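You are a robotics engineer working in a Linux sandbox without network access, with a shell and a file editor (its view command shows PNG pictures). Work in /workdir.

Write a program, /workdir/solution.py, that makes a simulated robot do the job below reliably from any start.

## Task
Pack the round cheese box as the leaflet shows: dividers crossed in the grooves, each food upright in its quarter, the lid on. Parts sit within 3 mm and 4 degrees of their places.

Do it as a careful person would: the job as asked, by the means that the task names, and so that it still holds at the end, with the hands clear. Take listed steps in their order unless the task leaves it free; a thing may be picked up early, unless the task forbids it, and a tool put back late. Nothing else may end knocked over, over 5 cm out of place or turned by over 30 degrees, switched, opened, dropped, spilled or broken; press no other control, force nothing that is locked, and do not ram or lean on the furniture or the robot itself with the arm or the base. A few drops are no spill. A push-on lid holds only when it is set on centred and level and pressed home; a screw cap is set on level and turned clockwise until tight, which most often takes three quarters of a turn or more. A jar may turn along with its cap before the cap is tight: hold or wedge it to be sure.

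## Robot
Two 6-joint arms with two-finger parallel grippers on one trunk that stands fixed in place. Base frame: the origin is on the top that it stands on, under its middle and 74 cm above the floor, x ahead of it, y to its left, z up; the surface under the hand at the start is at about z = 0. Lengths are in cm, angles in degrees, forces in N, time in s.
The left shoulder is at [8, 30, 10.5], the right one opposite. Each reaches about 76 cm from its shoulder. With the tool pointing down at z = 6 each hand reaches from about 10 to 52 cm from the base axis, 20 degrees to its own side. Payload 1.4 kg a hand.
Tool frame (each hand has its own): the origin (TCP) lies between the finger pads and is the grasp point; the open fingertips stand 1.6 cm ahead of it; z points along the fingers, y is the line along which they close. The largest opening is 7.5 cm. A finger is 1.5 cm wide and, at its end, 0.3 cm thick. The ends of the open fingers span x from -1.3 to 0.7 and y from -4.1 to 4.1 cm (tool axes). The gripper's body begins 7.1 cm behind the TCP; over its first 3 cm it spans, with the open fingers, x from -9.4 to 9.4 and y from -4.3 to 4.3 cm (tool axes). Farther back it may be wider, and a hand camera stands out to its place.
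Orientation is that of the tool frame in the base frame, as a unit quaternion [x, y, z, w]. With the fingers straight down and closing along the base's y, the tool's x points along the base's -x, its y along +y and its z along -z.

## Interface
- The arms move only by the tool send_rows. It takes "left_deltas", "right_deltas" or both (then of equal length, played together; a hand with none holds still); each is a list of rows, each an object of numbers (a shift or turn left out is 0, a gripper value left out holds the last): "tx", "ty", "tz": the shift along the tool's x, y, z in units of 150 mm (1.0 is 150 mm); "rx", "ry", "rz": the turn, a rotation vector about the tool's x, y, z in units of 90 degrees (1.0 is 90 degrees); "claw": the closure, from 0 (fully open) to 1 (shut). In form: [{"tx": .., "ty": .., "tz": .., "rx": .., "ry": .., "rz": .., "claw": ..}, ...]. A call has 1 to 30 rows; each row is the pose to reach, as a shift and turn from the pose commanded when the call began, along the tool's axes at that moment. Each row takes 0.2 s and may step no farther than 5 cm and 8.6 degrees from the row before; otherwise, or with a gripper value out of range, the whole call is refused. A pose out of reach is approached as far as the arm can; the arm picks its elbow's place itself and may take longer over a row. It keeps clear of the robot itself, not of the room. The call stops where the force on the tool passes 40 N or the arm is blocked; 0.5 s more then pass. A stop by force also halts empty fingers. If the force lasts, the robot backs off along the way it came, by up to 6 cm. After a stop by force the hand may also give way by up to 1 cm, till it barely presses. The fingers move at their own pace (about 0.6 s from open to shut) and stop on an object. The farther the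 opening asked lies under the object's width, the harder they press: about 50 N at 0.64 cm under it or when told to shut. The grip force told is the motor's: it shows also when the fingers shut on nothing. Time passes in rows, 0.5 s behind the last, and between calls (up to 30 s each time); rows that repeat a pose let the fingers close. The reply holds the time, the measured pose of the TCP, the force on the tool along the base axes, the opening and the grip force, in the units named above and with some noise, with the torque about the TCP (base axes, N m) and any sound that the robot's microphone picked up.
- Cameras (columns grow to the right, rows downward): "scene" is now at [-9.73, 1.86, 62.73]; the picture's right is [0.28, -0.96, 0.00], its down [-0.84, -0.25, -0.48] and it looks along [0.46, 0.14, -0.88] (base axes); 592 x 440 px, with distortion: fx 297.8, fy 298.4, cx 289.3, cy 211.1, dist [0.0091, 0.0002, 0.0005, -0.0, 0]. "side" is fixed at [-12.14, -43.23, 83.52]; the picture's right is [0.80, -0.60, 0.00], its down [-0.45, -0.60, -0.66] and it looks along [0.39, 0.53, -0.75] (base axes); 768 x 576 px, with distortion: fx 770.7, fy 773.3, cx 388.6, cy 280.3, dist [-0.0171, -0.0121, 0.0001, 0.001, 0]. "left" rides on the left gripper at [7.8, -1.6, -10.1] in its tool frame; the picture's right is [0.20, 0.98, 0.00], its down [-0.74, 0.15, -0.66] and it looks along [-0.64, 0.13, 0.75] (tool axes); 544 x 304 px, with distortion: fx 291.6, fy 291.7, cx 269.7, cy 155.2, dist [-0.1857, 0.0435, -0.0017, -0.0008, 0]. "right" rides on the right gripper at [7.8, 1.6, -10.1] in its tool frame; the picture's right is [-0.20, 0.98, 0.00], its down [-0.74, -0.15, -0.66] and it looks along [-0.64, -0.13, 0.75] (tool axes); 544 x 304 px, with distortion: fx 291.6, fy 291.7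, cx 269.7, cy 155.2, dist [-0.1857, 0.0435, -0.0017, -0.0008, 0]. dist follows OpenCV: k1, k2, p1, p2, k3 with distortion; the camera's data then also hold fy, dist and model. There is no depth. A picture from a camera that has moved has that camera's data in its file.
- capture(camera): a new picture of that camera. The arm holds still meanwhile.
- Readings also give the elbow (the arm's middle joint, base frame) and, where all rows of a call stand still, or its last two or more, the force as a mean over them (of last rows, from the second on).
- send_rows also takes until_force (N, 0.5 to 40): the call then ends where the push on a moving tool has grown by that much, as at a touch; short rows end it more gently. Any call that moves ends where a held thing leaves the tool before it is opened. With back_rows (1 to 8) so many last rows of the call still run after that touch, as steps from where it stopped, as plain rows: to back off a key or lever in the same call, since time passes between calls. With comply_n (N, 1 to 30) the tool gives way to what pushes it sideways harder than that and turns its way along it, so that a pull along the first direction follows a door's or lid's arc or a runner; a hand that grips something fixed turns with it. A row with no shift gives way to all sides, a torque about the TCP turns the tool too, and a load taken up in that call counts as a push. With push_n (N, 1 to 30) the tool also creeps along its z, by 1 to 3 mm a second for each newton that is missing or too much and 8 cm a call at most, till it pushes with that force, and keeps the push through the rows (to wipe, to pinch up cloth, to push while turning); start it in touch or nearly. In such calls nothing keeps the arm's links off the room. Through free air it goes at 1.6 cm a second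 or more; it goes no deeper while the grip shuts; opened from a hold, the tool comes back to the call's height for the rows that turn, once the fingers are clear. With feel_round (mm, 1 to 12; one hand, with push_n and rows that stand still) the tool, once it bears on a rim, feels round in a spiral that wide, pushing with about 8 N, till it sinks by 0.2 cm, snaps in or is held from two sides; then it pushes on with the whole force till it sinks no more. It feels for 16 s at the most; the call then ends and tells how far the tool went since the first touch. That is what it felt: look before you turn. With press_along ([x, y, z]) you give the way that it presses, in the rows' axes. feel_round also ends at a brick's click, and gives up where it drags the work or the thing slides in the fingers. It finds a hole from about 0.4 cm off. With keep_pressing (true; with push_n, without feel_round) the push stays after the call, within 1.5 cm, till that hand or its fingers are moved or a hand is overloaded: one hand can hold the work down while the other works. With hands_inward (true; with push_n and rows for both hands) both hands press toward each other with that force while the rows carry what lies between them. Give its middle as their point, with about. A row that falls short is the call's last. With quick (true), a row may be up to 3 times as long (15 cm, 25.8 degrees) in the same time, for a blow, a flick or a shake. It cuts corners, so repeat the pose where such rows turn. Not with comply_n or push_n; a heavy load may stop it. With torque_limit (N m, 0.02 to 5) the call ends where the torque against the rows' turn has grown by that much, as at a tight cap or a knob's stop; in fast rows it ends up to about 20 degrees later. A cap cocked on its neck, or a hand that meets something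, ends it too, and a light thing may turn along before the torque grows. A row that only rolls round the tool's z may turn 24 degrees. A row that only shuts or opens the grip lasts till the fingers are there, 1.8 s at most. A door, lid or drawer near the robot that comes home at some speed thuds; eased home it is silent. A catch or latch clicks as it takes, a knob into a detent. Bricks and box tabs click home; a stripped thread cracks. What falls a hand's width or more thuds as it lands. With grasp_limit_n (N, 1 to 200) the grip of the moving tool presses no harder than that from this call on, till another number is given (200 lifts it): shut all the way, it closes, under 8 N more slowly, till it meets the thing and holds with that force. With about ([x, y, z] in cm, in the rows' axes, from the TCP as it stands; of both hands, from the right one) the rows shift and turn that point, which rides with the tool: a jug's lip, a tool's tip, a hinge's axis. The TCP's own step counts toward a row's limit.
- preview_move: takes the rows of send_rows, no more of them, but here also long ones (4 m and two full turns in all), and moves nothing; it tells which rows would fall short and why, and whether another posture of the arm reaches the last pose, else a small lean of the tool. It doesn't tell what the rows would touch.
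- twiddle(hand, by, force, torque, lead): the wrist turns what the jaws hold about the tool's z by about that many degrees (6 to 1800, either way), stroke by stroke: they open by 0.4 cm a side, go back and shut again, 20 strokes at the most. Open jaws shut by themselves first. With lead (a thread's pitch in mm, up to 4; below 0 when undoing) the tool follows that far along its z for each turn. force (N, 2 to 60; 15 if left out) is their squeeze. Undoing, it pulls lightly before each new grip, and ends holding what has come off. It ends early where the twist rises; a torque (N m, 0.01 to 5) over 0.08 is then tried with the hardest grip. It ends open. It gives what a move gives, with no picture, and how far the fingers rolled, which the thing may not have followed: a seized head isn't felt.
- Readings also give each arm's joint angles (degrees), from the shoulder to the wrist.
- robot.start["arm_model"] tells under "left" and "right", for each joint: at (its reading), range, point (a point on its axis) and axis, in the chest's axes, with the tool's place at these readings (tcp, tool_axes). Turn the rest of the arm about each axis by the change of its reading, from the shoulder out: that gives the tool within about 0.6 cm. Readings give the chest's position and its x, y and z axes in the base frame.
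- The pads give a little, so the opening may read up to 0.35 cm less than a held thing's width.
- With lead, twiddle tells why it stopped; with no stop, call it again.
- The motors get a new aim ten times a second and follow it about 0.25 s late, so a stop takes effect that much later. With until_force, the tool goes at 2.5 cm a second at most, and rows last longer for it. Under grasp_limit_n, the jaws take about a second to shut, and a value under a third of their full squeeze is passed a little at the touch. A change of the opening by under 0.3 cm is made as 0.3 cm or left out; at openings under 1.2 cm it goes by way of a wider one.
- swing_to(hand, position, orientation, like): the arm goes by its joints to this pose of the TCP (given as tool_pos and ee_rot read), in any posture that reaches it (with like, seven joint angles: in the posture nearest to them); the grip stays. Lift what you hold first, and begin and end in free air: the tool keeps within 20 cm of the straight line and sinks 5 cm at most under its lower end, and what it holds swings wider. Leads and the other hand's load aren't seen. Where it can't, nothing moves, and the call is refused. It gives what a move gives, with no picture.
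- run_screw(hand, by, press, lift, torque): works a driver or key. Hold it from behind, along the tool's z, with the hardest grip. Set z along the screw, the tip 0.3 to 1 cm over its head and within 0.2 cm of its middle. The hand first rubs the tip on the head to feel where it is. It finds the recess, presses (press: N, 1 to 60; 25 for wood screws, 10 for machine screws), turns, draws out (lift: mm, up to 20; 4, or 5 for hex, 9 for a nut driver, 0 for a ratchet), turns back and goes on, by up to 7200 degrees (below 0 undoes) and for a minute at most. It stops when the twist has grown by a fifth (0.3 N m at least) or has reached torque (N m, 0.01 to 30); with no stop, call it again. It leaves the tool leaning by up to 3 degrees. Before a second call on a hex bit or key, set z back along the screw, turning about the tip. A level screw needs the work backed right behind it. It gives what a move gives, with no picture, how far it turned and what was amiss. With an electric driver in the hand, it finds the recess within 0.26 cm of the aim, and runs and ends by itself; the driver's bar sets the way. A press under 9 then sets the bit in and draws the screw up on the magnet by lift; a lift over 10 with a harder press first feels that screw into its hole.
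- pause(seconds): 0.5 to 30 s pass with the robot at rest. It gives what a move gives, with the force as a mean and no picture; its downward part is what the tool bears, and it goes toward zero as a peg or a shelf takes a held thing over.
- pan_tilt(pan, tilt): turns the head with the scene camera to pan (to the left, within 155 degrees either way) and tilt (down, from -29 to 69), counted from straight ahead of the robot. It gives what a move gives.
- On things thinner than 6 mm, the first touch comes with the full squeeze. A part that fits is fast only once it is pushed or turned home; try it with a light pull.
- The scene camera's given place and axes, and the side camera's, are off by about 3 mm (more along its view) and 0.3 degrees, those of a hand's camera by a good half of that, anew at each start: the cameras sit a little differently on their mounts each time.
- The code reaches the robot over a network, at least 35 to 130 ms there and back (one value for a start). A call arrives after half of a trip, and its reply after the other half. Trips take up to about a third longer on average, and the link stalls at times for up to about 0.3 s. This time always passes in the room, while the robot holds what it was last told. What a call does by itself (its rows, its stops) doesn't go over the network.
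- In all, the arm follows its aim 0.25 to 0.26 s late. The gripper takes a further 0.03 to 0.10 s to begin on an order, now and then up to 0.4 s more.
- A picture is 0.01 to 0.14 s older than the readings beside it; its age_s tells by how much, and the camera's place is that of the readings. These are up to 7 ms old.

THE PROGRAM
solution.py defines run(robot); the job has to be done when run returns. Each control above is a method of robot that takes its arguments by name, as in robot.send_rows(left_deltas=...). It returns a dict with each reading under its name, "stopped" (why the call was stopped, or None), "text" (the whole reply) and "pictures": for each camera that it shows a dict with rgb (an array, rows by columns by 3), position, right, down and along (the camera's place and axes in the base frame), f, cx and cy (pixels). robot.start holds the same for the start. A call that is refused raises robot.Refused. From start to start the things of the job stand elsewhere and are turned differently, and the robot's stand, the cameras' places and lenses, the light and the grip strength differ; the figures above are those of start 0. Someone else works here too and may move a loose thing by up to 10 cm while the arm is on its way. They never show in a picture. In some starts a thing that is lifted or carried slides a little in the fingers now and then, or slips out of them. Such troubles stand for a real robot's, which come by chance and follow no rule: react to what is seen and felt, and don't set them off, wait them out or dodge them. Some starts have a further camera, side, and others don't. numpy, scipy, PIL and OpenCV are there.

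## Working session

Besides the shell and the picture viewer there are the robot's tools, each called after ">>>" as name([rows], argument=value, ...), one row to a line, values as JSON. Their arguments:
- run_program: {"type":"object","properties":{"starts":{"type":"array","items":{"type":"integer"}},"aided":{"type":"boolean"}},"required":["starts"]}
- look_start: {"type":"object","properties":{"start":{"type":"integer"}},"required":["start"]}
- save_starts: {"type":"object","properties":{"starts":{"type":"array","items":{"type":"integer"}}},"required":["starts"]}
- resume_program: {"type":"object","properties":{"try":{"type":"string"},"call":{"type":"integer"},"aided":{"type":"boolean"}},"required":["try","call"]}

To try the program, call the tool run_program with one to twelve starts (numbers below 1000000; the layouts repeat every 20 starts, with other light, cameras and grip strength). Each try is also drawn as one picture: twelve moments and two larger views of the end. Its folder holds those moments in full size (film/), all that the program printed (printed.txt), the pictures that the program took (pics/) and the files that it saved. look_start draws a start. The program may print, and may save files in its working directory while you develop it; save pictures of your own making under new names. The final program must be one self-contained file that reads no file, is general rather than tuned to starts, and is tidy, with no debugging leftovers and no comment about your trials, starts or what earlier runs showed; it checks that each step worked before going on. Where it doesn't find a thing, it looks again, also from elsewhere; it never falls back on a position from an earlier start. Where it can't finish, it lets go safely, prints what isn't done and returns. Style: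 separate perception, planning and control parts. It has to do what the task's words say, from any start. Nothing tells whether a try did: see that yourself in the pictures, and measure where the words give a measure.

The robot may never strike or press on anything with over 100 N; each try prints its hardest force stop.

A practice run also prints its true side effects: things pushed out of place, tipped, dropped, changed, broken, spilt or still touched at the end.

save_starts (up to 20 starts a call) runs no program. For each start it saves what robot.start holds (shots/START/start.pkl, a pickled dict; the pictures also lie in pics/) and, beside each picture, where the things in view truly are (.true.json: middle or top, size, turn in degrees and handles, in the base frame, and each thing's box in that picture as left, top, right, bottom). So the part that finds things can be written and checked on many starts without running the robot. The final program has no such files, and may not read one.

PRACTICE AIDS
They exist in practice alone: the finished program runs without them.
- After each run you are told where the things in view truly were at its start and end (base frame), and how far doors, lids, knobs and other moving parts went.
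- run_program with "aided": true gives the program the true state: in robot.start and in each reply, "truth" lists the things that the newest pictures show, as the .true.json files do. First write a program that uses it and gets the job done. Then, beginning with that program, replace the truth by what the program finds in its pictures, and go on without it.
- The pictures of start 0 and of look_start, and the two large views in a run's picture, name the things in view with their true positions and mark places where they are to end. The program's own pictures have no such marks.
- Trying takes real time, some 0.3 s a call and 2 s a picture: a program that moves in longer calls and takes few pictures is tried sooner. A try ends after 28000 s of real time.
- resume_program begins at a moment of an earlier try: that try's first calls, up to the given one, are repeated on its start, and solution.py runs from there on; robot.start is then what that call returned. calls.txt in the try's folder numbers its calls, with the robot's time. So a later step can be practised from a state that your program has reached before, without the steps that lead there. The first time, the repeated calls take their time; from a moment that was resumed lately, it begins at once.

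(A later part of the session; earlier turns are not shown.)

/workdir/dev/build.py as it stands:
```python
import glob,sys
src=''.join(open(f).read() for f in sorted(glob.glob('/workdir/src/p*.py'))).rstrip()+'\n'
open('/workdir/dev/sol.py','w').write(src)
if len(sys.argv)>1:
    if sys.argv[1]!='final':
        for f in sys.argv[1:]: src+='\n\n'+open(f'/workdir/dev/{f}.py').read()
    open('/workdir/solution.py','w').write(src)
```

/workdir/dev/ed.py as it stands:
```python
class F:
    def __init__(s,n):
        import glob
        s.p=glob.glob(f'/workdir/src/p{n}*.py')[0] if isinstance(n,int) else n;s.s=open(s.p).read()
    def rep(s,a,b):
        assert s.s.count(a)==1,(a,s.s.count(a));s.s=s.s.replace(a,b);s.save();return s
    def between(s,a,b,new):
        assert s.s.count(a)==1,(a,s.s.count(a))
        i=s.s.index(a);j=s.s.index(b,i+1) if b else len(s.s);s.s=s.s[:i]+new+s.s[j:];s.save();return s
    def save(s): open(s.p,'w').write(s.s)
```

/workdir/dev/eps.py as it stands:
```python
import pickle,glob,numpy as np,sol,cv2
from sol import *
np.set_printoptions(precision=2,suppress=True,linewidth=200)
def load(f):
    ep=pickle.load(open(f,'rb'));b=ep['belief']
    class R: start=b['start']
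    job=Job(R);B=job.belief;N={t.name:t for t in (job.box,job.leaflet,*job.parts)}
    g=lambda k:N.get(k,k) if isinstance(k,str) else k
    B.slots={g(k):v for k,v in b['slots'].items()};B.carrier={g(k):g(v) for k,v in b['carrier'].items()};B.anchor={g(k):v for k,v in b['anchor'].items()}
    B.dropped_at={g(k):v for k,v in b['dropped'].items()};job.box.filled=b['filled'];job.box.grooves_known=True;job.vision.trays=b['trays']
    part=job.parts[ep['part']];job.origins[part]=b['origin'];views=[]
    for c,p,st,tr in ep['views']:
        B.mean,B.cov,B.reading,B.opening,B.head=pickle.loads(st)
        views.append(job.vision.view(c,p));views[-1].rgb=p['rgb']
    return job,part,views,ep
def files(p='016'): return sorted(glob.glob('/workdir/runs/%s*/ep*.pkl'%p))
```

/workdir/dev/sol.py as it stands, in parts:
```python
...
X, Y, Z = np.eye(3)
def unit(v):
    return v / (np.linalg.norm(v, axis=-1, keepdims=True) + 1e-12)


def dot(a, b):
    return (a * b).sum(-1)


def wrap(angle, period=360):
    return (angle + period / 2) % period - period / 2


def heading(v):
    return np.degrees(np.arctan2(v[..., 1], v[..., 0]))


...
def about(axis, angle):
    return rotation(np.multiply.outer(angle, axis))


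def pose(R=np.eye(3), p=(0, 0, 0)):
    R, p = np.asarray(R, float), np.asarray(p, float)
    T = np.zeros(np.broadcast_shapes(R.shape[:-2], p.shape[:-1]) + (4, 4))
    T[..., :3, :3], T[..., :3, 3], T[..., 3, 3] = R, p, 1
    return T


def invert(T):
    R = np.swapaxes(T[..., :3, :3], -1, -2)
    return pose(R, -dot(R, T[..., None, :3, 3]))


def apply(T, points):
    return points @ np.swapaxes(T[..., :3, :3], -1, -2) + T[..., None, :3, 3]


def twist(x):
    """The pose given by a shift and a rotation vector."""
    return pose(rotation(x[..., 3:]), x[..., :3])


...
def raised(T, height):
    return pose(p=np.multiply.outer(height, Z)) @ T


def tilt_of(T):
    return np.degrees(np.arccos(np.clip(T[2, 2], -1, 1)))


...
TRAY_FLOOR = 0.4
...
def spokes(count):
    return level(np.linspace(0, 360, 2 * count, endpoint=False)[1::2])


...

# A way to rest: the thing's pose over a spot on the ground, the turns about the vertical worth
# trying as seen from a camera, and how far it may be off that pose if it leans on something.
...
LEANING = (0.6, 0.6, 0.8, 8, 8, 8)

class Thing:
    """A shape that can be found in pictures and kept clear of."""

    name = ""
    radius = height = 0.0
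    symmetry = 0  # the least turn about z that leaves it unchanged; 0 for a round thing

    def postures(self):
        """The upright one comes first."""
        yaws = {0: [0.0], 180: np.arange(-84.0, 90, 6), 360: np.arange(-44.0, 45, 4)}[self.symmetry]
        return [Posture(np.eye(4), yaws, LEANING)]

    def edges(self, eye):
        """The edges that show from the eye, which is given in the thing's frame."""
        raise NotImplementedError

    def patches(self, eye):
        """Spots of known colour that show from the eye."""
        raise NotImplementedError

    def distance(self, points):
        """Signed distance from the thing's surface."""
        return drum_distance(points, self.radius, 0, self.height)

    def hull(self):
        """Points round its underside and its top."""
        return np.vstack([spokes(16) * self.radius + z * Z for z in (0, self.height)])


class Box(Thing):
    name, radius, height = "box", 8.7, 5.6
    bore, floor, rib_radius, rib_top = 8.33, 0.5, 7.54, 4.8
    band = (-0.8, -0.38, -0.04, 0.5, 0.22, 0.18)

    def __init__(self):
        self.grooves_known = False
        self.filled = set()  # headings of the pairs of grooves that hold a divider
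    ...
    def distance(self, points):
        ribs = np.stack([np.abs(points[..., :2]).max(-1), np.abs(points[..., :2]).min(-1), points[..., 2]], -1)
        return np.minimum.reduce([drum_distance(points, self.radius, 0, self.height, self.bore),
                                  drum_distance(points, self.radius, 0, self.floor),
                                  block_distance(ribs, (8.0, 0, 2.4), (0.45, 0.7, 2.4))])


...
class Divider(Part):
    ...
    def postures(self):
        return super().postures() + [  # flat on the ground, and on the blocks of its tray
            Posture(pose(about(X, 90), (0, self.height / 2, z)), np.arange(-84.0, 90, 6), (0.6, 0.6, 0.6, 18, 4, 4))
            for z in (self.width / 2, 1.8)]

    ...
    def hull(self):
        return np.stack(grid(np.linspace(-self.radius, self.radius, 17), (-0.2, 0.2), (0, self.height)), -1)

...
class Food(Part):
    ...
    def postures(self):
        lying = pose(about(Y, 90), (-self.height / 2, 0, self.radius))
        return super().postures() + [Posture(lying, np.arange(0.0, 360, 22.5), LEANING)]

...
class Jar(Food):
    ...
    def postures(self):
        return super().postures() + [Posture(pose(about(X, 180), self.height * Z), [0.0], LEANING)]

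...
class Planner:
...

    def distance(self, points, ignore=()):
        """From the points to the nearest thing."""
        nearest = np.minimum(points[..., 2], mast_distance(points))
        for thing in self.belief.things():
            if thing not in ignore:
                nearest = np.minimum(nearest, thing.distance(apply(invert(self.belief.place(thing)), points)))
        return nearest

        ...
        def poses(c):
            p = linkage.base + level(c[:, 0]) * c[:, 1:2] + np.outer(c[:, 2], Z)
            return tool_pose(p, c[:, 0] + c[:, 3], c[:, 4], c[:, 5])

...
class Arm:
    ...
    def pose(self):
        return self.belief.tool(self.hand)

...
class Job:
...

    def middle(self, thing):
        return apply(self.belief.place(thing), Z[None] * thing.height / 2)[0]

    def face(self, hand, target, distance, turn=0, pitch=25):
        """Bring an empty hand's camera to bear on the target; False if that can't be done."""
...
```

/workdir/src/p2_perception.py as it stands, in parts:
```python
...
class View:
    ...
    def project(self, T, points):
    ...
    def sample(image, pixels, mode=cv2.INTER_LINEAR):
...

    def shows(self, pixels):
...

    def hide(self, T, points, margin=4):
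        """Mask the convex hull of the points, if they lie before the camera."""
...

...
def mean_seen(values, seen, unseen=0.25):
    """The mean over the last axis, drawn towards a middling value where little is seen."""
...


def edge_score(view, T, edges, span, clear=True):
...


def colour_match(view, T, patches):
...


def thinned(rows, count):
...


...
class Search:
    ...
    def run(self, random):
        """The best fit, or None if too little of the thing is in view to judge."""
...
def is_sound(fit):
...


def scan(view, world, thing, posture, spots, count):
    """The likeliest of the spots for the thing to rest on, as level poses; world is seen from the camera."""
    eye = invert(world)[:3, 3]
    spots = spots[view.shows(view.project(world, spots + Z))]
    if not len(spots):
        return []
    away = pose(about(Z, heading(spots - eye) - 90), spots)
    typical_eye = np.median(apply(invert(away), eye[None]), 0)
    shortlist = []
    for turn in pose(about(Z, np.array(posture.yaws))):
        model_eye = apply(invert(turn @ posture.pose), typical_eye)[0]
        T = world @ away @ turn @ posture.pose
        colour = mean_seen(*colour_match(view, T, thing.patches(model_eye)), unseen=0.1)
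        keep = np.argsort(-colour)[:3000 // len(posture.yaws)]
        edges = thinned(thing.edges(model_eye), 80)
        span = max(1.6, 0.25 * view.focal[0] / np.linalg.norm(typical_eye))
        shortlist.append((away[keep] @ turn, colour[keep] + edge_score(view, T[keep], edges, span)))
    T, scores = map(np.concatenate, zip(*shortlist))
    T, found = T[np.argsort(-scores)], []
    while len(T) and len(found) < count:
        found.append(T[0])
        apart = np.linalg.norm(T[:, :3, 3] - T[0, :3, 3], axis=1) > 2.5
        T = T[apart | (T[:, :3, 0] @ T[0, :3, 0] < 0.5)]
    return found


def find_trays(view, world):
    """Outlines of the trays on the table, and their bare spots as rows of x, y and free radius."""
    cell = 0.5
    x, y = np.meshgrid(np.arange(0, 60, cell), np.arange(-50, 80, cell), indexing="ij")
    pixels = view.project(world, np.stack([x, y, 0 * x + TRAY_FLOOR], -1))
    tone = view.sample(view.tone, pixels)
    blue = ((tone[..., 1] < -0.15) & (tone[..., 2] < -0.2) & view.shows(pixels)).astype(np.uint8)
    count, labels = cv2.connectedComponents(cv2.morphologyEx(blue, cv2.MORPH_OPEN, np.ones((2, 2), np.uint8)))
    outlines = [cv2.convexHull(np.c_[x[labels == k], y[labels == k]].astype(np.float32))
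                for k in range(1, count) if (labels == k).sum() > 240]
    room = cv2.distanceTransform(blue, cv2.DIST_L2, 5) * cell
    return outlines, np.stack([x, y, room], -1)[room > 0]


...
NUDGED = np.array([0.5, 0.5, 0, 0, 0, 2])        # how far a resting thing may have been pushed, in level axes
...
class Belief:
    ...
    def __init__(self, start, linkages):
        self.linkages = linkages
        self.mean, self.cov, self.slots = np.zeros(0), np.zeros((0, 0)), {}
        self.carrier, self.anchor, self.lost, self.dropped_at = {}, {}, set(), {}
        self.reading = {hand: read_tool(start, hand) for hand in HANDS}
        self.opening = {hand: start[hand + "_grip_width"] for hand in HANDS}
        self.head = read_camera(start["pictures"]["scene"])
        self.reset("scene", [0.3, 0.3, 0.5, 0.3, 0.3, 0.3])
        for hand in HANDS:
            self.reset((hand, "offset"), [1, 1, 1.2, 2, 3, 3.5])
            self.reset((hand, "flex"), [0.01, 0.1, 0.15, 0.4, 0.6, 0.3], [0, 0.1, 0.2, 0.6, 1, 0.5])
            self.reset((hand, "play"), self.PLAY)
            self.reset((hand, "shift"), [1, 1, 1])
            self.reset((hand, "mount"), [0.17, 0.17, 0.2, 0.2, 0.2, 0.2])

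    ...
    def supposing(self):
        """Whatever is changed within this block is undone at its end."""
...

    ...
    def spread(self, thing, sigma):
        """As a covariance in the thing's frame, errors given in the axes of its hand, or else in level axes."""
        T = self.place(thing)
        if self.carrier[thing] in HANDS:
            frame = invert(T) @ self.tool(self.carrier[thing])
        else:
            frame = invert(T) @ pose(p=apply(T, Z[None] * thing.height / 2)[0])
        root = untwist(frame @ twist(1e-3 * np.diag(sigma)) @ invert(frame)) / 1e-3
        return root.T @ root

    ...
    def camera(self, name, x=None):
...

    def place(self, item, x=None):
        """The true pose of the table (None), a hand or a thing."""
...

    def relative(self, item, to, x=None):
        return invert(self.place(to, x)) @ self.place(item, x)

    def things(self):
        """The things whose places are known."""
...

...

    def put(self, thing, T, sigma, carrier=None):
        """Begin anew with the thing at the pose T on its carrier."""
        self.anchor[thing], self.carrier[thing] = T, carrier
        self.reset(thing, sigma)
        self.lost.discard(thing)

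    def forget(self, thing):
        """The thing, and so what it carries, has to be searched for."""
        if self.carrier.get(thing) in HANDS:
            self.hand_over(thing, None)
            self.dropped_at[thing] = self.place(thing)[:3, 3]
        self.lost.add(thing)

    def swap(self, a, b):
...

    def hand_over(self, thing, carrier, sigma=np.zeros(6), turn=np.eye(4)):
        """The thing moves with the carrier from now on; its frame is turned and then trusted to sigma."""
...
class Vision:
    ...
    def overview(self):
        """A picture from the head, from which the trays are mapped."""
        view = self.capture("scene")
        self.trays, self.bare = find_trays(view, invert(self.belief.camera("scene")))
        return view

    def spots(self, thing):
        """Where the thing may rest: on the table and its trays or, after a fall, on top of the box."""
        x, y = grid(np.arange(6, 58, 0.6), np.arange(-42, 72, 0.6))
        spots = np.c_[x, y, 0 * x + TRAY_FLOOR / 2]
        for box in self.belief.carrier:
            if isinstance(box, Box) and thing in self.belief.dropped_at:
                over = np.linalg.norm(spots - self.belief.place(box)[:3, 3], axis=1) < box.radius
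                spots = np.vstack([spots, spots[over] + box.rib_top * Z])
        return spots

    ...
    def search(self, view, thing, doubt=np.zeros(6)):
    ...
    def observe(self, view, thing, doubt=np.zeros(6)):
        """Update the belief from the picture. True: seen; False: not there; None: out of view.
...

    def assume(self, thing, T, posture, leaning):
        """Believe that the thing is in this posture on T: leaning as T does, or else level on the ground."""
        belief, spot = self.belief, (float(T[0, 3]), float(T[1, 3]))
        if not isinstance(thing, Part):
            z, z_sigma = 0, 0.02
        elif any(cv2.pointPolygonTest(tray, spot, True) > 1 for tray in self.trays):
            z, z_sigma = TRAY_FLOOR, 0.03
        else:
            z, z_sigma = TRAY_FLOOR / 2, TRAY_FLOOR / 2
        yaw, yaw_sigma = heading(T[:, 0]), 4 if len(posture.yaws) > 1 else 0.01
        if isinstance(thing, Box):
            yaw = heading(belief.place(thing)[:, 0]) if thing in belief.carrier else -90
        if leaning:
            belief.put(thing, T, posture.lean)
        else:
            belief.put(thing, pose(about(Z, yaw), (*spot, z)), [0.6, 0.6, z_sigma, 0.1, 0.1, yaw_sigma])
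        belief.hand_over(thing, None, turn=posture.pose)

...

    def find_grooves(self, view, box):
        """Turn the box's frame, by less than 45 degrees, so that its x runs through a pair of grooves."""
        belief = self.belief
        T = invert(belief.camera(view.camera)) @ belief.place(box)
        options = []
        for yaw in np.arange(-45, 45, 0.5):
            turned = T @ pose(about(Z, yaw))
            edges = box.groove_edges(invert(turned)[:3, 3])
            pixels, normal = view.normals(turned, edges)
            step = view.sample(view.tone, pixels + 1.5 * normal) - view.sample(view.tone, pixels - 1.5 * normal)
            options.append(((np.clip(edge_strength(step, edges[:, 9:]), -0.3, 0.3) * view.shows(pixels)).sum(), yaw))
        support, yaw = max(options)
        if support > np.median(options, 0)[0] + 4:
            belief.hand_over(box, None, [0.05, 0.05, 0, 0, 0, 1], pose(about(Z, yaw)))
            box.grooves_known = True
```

```bash
cd /workdir/dev; cat > e.py <<'E'
from ed import F
f=F(1)
f.between('''# A way to rest: the thing's pose''','''class Thing:''','''# A way to rest: the thing's pose over a spot on the ground, and the turns about the vertical that
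# are worth trying, as seen from a camera.
Posture = namedtuple("Posture", "pose yaws")


''')
f.rep('''        return [Posture(np.eye(4), yaws, LEANING)]''','''        return [Posture(np.eye(4), yaws)]''')
f.rep('''np.arange(-84.0, 90, 6), (0.6, 0.6, 0.6, 18, 4, 4))
            for z in''','''np.arange(-84.0, 90, 6))
            for z in''')
f.rep('''np.arange(0.0, 360, 22.5), LEANING)]''','''np.arange(0.0, 360, 22.5))]''')
f.rep('''self.height * Z), [0.0], LEANING)]''','''self.height * Z), [0.0])]''')
f.rep('''    def hull(self):
        """Points round its underside and its top."""
        return np.vstack([spokes(16) * self.radius + z * Z for z in (0, self.height)])
''','''    def hull(self):
        """Points round its underside and its top."""
        return np.vstack([spokes(16) * self.radius + z * Z for z in (0, self.height)])

    def middle(self, T):
        return T[..., :3, 3] + self.height / 2 * T[..., :3, 2]

    def wobble(self):
        """Shifts and turns about its middle that each move its outline by about 1 cm."""
        arms = np.cross(np.eye(3)[:, None], self.hull() - self.height / 2 * Z)
        return np.r_[1, 1, 1, np.degrees(0.9 / np.linalg.norm(arms, axis=-1).max(1))]
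''')
f=F(2)
f.rep('''        self.carrier, self.anchor, self.lost, self.dropped_at = {}, {}, set(), {}
''','''        self.carrier, self.anchor, self.lost, self.dropped = {}, {}, set(), set()
''')
f.rep('''            self.dropped_at[thing] = self.place(thing)[:3, 3]
''','''            self.dropped.add(thing)
''')
f.rep('''thing in self.belief.dropped_at:''','''thing in self.belief.dropped:''')
f.rep('''    def relative(self, item, to, x=None):''','''    def middle(self, thing):
        return thing.middle(self.place(thing))

    def relative(self, item, to, x=None):''')
f.rep('''            frame = invert(T) @ pose(p=apply(T, Z[None] * thing.height / 2)[0])''','''            frame = invert(T) @ pose(p=thing.middle(T))''')
f.rep('''    def put(self, thing, T, sigma, carrier=None):''','''    def distance(self, points, ignore=()):
        """From the points to the nearest thing, or to the table."""
        return np.minimum.reduce([points[..., 2] + 0.3] + [thing.distance(apply(invert(self.place(thing)), points))
                                                           for thing in self.things() if thing not in ignore])

    def put(self, thing, T, sigma, carrier=None):''')
f.between('''    def assume(self, thing, T, posture, leaning):''','''    def find_grooves(''','''    def assume(self, thing, T):
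        """Believe that the thing stands level on the ground, at about the pose T."""
        belief, spot = self.belief, (float(T[0, 3]), float(T[1, 3]))
        if not isinstance(thing, Part):
            z, z_sigma = 0, 0.02
        elif any(cv2.pointPolygonTest(tray, spot, True) > 1 for tray in self.trays):
            z, z_sigma = TRAY_FLOOR, 0.03
        else:
            z, z_sigma = TRAY_FLOOR / 2, TRAY_FLOOR / 2
        yaw, yaw_sigma = heading(T[:, 0]), 4 if thing.symmetry else 0.01
        if isinstance(thing, Box):
            yaw = heading(belief.place(thing)[:, 0]) if thing in belief.carrier else -90
        belief.put(thing, pose(about(Z, yaw), (*spot, z)), [0.6, 0.6, z_sigma, 0.1, 0.1, yaw_sigma])

    def discover(self, view, thing):
        """Look for the thing standing wherever no known thing does; False if it isn't there."""
        belief, options = self.belief, []
        for T in scan(view, thing, thing.postures()[0], self.spots(thing), 5):
            if belief.distance(thing.middle(T)[None], [thing])[0] > 0.3 * thing.height:
                with belief.supposing():
                    self.assume(thing, T)
                    fit = self.search(view, thing).run(self.random)
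                options += [fit] * is_sound(fit)
        if options:
            self.assume(thing, view.pose @ max(options, key=fit_merit).pose)
            if not self.observe(view, thing, NUDGED / 10):
                belief.forget(thing)
        return thing in belief.things()

    def agreement(self, views, part, T, moves, blur):
        """How well the pictures, and the room that there is, agree with the part being at T after each of the moves."""
        scores = []
        for view in views:
            seen_at, unblocked = invert(view.pose) @ T, self.unblocked(view, part, T)
            eye = invert(seen_at)[:3, 3]
            edges, patches = thinned(part.edges(eye), 50), part.patches(eye)
            span = np.clip(blur * view.focal[0] / np.linalg.norm(eye), 1.5, 8)
            match, seen = colour_match(view, seen_at @ moves, patches)
            scores.append(edge_score(view, seen_at @ moves, edges, span, unblocked(edges[:, :3]))
                          + mean_seen(match, seen & unblocked(patches[:, :3])))
        room = self.belief.distance(apply(T @ moves, part.hull()), [part]).min(-1)
        return np.mean(scores, 0) + 0.5 * np.minimum(room + 0.1, 0)

    def odds(self, part, T):
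        """What speaks for a place besides the pictures. A part that has toppled points away from where it was."""
        way = (part.middle(T) - self.belief.middle(part)) * (1, 1, 0)
        errors = sum(other is part and np.linalg.norm(point - part.middle(T)) < 3 for other, point in self.mistaken)
        return 0.03 * dot(unit(way) + Z, T[:3, 2]) - 0.008 * np.linalg.norm(way) - 0.25 * errors

    def locate(self, views, part, spots):
        """Look near the spots for a part that may lie or lean in any way; False if the last picture denies it."""
        middle = pose(p=part.height / 2 * Z)
        options = [(0, T @ posture.pose) for view in views for posture in part.postures()
                   for T in scan(view, part, posture, spots, max(2, 6 // len(views)))]
        for step, kept in ((0.0, 16), (1.0, 12), (0.7, 8), (0.5, 6), (0.35, 4), (0.22, 3), (0.14, 2), (0.08, 1)):
            for k, (_, T) in enumerate(options):
                draws = np.vstack([np.zeros(6), self.random.standard_normal((250 if step else 0, 6))])
                moves = middle @ twist(step * draws * part.wobble()) @ invert(middle)
                scores = self.agreement(views, part, T, moves, step / 2 or 0.6)
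                options[k] = scores.max() + self.odds(part, T), T @ moves[scores.argmax()]
            options = sorted(options, key=lambda option: -option[0])[:kept]
        for _, T in options:
            with self.belief.supposing():
                self.belief.put(part, T, 0.3 * part.wobble())
                seen = self.observe(views[-1], part, NUDGED / 10)
            if seen:
                self.belief.put(part, T, 0.3 * part.wobble())
                return self.observe(views[-1], part, NUDGED / 10)
        return False

    def notch_height(self, view, divider):
        """Positive if the picture shows a gap in the divider's upper half, negative for the lower."""
        T = invert(view.pose) @ self.belief.place(divider)
        x, z = np.meshgrid(np.r_[-1.4, 1.4, np.arange(-0.4, 0.5, 0.1)], (0.6, 1.1, 1.6, 2.8, 3.3, 3.8))
        pixels = view.project(T, np.stack([x, 0 * x, z], -1))
        tone = view.sample(view.tone, pixels)
        gap = np.linalg.norm(tone[:, 2:] - tone[:, :2].mean(1, keepdims=True), axis=-1)
        squareness = abs(unit(invert(T)[:3, 3])[1]) * view.shows(pixels).all()
        return (gap[3:].mean(0).max() - gap[:3].mean(0).max()) * squareness

    def tell_dividers_apart(self, view, up, down):
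        if self.notch_height(view, up) < self.notch_height(view, down):
            self.belief.swap(up, down)

    def find_notch(self, views, divider):
        """Turn a divider's frame end over end, if its notch is on the other edge."""
        if (sum(self.notch_height(view, divider) for view in views) > 0) != divider.notch_up:
            self.belief.hand_over(divider, None, turn=pose(about(Y, 180), divider.height * Z))

''')
f.rep('''def scan(view, world, thing, posture, spots, count):
    """The likeliest of the spots for the thing to rest on, as level poses; world is seen from the camera."""
    eye = invert(world)[:3, 3]
''','''def scan(view, thing, posture, spots, count):
    """The likeliest of the spots for the thing to rest on, as level poses."""
    world, eye = invert(view.pose), view.pose[:3, 3]
''')
f.rep('''def find_trays(view, world):''','''def find_trays(view):''')
f.rep('''view.project(world, np.stack([x, y, 0 * x + TRAY_FLOOR], -1))''','''view.project(invert(view.pose), np.stack([x, y, 0 * x + TRAY_FLOOR], -1))''')
f.rep('''find_trays(view, invert(self.belief.camera("scene")))''','''find_trays(view)''')
f.rep('''        T = invert(belief.camera(view.camera)) @ belief.place(box)
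''','''        T = invert(view.pose) @ belief.place(box)
''')
E
python e.py; sed -i "s/B.dropped_at={g(k):v for k,v in b\['dropped'\].items()}/B.dropped={g(k) for k in b['dropped']}/" eps.py; python build.py; cat > w2.py <<'E'
from eps import *
import time,sys
for f in files(sys.argv[3] if len(sys.argv)>3 else '016')[int(sys.argv[1])::int(sys.argv[2])]:
    job,part,views,ep=load(f);V=job.vision;B=job.belief;t0=time.time()
    tr=[x for x in ep['views'][0][3] if np.allclose(x['centre'],ep['true'])][0]
    def rep():
        T=B.place(part);return 'err %s tilt %.0f/%d yaw %.0f'%(B.middle(part)-ep['true'],tilt_of(T),tr['tilt'],wrap(heading(T[:,0])-tr['yaw'],180))
    with B.supposing():
        B.mean,B.cov,B.reading,B.opening,B.head=pickle.loads(ep['views'][0][2])
        B.put(part,raised(job.origins[part],6),np.ones(6));B.forget(part)
        v=V.view('scene',ep['views'][0][1])
        for o in job.parts[:-1]:
            if o in B.things() and len(sys.argv)<5: v.hide(invert(v.pose)@B.place(o),o.hull(),1)
        r=V.locate([v],part,V.spots(part));s='%s scene %s %s'%(f[18:31],r,rep());c=B.middle(part)
    if np.linalg.norm(c-ep['true'])>5: c=ep['true']
    spots=V.spots(part);spots=spots[np.linalg.norm((spots-c)[:,:2],axis=1)<6]
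    r=V.locate(views,part,spots);V.find_notch(views,part)
    print(s,'| multi',r,rep(),'notch',np.array([V.notch_height(v,part) for v in views])*(1 if part.notch_up else -1),'dir',(B.place(part)[:3,2]*(1 if part.notch_up else -1)).round(1),'%.0fs'%(time.time()-t0),flush=True)
E
python w2.py 0 2 > /tmp/a.txt & python w2.py 1 2 > /tmp/b.txt; wait; sort /tmp/a.txt /tmp/b.txt
```

```text
start102/ep1. scene True err [-0.74 -0.62 -0.56] tilt 83/90 yaw 5 | multi True err [ 0.17 -0.38  0.47] tilt 90/90 yaw -1 notch [0.2  0.53 0.54 0.89 0.9  1.08] dir [1. 0. 0.] 7s
start102/ep2. scene True err [-0.85 -0.25 -0.36] tilt 85/90 yaw -1 | multi True err [ 0.13 -0.17 -0.03] tilt 90/90 yaw -0 notch [0.28 0.58 0.92 0.81 1.03 1.05] dir [ 1. -0.  0.] 7s
start104/ep1. scene True err [-1.58  0.62  0.1 ] tilt 32/90 yaw -2 | multi True err [ 0.41 -0.26  0.22] tilt 89/90 yaw 0 notch [0.4  0.64 0.63 0.74 0.94 0.88] dir [ 1.  -0.1  0. ] 7s
start105/ep1. scene True err [-0.3   0.45 -0.74] tilt 87/90 yaw 6 | multi True err [ 0.7   0.71 -0.2 ] tilt 94/90 yaw -0 notch [0.35 0.55 0.79 0.53 0.95 0.98] dir [ 1.   0.1 -0.1] 7s
start108/ep1. scene True err [ 1.11 -0.25 -0.95] tilt 109/114 yaw -2 | multi True err [ 0.23  0.08 -0.2 ] tilt 112/114 yaw -1 notch [0.25 0.51 0.61 0.78 1.01 0.91] dir [-0.9  0.  -0.4] 7s
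start108/ep2. scene True err [-1.31  0.31  0.85] tilt 43/68 yaw 0 | multi True err [ 0.14  0.01 -0.09] tilt 111/68 yaw -1 notch [0.09 0.41 0.45 0.36 0.62 0.73] dir [-0.9  0.   0.4] 6s
start109/ep1. scene True err [-0.81  0.03  1.43] tilt 98/90 yaw -1 | multi True err [ 0.59  0.06 -0.4 ] tilt 89/90 yaw 0 notch [ 0.07 -0.01 -0.1  -0.07  0.3   0.43] dir [-0.7  0.7  0. ] 7s
start110/ep1. scene True err [ 0.5   0.25 -0.32] tilt 91/90 yaw -3 | multi True err [ 0.23  0.37 -0.1 ] tilt 89/90 yaw 0 notch [0.22 0.35 0.34 0.34 0.58 0.61] dir [-1.   0.1  0. ] 7s
start110/ep2. scene True err [-1.77 -1.35  1.2 ] tilt 41/68 yaw -0 | multi True err [ 0.15  0.31 -0.17] tilt 113/68 yaw 0 notch [0.06 0.4  0.47 0.44 0.53 0.72] dir [-0.9  0.1  0.4] 7s
start110/ep3. scene True err [-0.98  0.77  1.56] tilt 20/68 yaw 1 | multi True err [-0.02  0.44 -0.02] tilt 113/68 yaw -1 notch [0.07 0.36 0.48 0.35 0.55 0.64] dir [-0.9  0.1  0.4] 6s
start113/ep1. scene True err [-2.15  0.14  0.04] tilt 21/90 yaw -0 | multi True err [ 0.21  0.14 -0.04] tilt 91/90 yaw 1 notch [0.4  0.5  0.96 0.93 1.05 0.89] dir [ 1.  -0.2 -0. ] 7s
start113/ep2. scene True err [-7.17  1.85  1.55] tilt 81/70 yaw -5 | multi True err [-6.08  1.76  0.93] tilt 90/70 yaw 0 notch [0.25 0.45 0.   1.3  1.11 0.  ] dir [ 1.  -0.3  0. ] 7s
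start115/ep1. scene True err [-0.43 -0.17  0.58] tilt 20/25 yaw 11 | multi True err [ 0.22 -0.07 -0.23] tilt 25/25 yaw -0 notch [0.21 0.38 0.35 0.47 0.42 0.27] dir [ 0.4 -0.1  0.9] 7s
start115/ep2. scene True err [-4.31 30.26  4.89] tilt 79/41 yaw 73 | multi True err [ 5.3  -0.64  0.19] tilt 179/41 yaw 25 notch [0.22 0.41 0.43 0.44 0.26 0.16] dir [ 0.  0. -1.] 7s
start115/ep3. scene True err [ 1.3  -0.28 -1.04] tilt 4/172 yaw 2 | multi True err [ 0.25  0.07 -0.13] tilt 8/172 yaw 0 notch [0.18 0.26 0.34 0.32 0.22 0.04] dir [ 0.  -0.1 -1. ] 6s
start115/ep4. scene True err [ 0.79 -0.14 -1.25] tilt 122/90 yaw -2 | multi True err [ 0.32  0.35 -0.26] tilt 87/90 yaw -0 notch [0.14 0.42 0.49 0.38 0.51 0.6 ] dir [ 1.   0.1 -0. ] 7s
```

```bash
cd /workdir; ls -la . src dev | head -150; wc -l src/*
```

```text
.:
total 160
drwxr-xr-x 11 agent agent   4096 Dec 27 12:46 .
drwxr-xr-x 22 root  root    4096 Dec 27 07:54 ..
drwxr-xr-x  2 agent agent   4096 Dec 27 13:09 dev
drwxr-xr-x  2 agent agent   4096 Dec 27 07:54 pics
drwxr-xr-x 49 agent agent   4096 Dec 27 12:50 runs
drwxr-xr-x 22 agent agent   4096 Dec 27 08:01 shots
-rw-r--r--  1 agent agent 108220 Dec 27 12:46 solution.py
drwxr-xr-x  2 agent agent   4096 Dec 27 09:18 src
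drwxr-xr-x  2 agent agent   4096 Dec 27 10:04 src_v1
drwxr-xr-x  2 agent agent   4096 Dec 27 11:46 src_v2
drwxr-xr-x  2 agent agent   4096 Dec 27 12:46 src_v3
drwxr-xr-x  3 agent agent   4096 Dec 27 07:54 start0

dev:
total 239136
drwxr-xr-x  2 agent agent     4096 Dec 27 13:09 .
drwxr-xr-x 11 agent agent     4096 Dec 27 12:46 ..
-rw-r--r--  1 agent agent      326 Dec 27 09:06 build.py
-rw-r--r--  1 agent agent     1983 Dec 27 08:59 c1.py
-rw-r--r--  1 agent agent     1937 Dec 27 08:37 common.py
-rw-r--r--  1 agent agent      750 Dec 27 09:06 dbg.py
-rw-r--r--  1 agent agent     8907 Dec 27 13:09 e.py
-rw-r--r--  1 agent agent     2187 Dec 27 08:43 e1.py
-rw-r--r--  1 agent agent     1795 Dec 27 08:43 e2.py
-rw-r--r--  1 agent agent     1839 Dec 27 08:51 e2b.py
-rw-r--r--  1 agent agent     1470 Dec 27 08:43 e3.py
-rw-r--r--  1 agent agent     2181 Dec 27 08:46 e4.py
-rw-r--r--  1 agent agent     3103 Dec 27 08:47 e5.py
-rw-r--r--  1 agent agent     1608 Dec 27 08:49 e6.py
-rw-r--r--  1 agent agent      480 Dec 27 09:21 ed.py
-rw-r--r--  1 agent agent     8571 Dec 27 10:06 edit1.py
-rw-r--r--  1 agent agent     4548 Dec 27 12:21 edit10.py
-rw-r--r--  1 agent agent     2143 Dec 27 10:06 edit2.py
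-rw-r--r--  1 agent agent     4441 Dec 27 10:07 edit3.py
-rw-r--r--  1 agent agent     4096 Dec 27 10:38 edit4.py
-rw-r--r--  1 agent agent      732 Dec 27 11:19 edit5.py
-rw-r--r--  1 agent agent    15666 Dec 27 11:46 edit6.py
-rw-r--r--  1 agent agent     5309 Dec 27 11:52 edit7.py
-rw-r--r--  1 agent agent     5209 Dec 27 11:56 edit8.py
-rw-r--r--  1 agent agent     1692 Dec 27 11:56 edit9.py
-rw-r--r--  1 agent agent      965 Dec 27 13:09 eps.py
-rw-r--r--  1 agent agent      756 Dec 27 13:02 epv.py
-rw-r--r--  1 agent agent     1239 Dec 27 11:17 ev.py
-rw-r--r--  1 agent agent 39733460 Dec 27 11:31 fa.pkl
-rw-r--r--  1 agent agent 39071247 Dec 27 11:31 fb.pkl
-rw-r--r--  1 agent agent 14509588 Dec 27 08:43 fit_004_start1.pkl
-rw-r--r--  1 agent agent 13508348 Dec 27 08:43 fit_004_start14.pkl
-rw-r--r--  1 agent agent 14509560 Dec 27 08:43 fit_004_start3.pkl
-rw-r--r--  1 agent agent 42529263 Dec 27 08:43 fit_all.pkl
-rw-r--r--  1 agent agent 54049779 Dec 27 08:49 fit_all2.pkl
-rw-r--r--  1 agent agent      807 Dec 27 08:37 g1.py
-rw-r--r--  1 agent agent     1351 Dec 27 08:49 g1.txt
-rw-r--r--  1 agent agent     1351 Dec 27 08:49 g22.txt
-rw-r--r--  1 agent agent     6241 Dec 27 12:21 harness.py
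-rw-r--r--  1 agent agent 19921610 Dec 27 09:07 ims.pkl
-rw-r--r--  1 agent agent      394 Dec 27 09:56 j1.py
-rw-r--r--  1 agent agent     1369 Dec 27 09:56 j2.py
-rw-r--r--  1 agent agent     2280 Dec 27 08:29 kin.py
-rw-r--r--  1 agent agent      737 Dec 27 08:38 l1.py
-rw-r--r--  1 agent agent     2950 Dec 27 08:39 l2.py
-rw-r--r--  1 agent agent      716 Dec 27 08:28 leaf.py
-rw-r--r--  1 agent agent      653 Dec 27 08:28 list.py
-rw-r--r--  1 agent agent  2789593 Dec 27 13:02 m0.png
-rw-r--r--  1 agent agent  1054524 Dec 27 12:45 m1.png
-rw-r--r--  1 agent agent      805 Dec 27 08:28 mont.py
-rw-r--r--  1 agent agent      266 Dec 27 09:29 mv.py
-rw-r--r--  1 agent agent   653354 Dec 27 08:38 p6.png
-rw-r--r--  1 agent agent   765552 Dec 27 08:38 p7.png
-rw-r--r--  1 agent agent     8146 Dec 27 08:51 per.py
-rw-r--r--  1 agent agent     1577 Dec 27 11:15 pf.py
-rw-r--r--  1 agent agent      642 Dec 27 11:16 r1.py
-rw-r--r--  1 agent agent      726 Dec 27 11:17 r2.py
-rw-r--r--  1 agent agent     1023 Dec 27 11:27 r3.py
-rw-r--r--  1 agent agent     1348 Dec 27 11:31 r4.py
-rw-r--r--  1 agent agent      382 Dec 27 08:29 reach.py
-rw-r--r--  1 agent agent      824 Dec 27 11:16 replay.py
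-rw-r--r--  1 agent agent     1894 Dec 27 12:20 rp.py
-rw-r--r--  1 agent agent      834 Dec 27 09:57 s1.py
-rw-r--r--  1 agent agent      931 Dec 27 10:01 s2.py
-rw-r--r--  1 agent agent     1271 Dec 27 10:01 s3.py
-rw-r--r--  1 agent agent      871 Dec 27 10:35 s4.py
-rwxr-xr-x  1 agent agent      219 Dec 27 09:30 show.sh
-rw-r--r--  1 agent agent   101045 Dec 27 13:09 sol.py
-rw-r--r--  1 agent agent      859 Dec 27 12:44 st.py
-rw-r--r--  1 agent agent      397 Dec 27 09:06 t1.py
-rw-r--r--  1 agent agent     2132 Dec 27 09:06 t2.py
-rw-r--r--  1 agent agent      904 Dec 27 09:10 t3.py
-rw-r--r--  1 agent agent      950 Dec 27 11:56 t4.py
-rw-r--r--  1 agent agent      418 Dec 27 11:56 t4.txt
-rw-r--r--  1 agent agent     1245 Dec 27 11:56 t5.py
-rw-r--r--  1 agent agent     1190 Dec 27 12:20 u1.py
-rw-r--r--  1 agent agent     2357 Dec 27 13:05 w1.py
-rw-r--r--  1 agent agent     1301 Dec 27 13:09 w2.py
-rw-r--r--  1 agent agent     1389 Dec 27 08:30 x1.py
-rw-r--r--  1 agent agent     1379 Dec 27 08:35 x2.py
-rw-r--r--  1 agent agent     1544 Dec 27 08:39 x3.py
-rw-r--r--  1 agent agent     1143 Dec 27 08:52 x4.py
-rw-r--r--  1 agent agent     1318 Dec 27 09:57 x5.py
-rw-r--r--  1 agent agent     1434 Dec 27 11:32 x6.py
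-rw-r--r--  1 agent agent      841 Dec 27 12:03 x7.py
-rw-r--r--  1 agent agent     2801 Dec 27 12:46 x8.py
-rw-r--r--  1 agent agent     2099 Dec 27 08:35 xl.py
-rw-r--r--  1 agent agent  1298283 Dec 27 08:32 z.png

src:
total 116
drwxr-xr-x  2 agent agent  4096 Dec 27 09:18 .
drwxr-xr-x 11 agent agent  4096 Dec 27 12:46 ..
-rw-r--r--  1 agent agent  3693 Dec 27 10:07 p0_geometry.py
-rw-r--r--  1 agent agent 24432 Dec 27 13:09 p1_models.py
-rw-r--r--  1 agent agent 31622 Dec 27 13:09 p2_perception.py
-rw-r--r--  1 agent agent 14208 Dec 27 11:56 p3_planning.py
-rw-r--r--  1 agent agent  5286 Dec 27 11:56 p4_control.py
-rw-r--r--  1 agent agent 21804 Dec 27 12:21 p5_job.py
   128 src/p0_geometry.py
   510 src/p1_models.py
   609 src/p2_perception.py
   254 src/p3_planning.py
   116 src/p4_control.py
   464 src/p5_job.py
  2081 total
```

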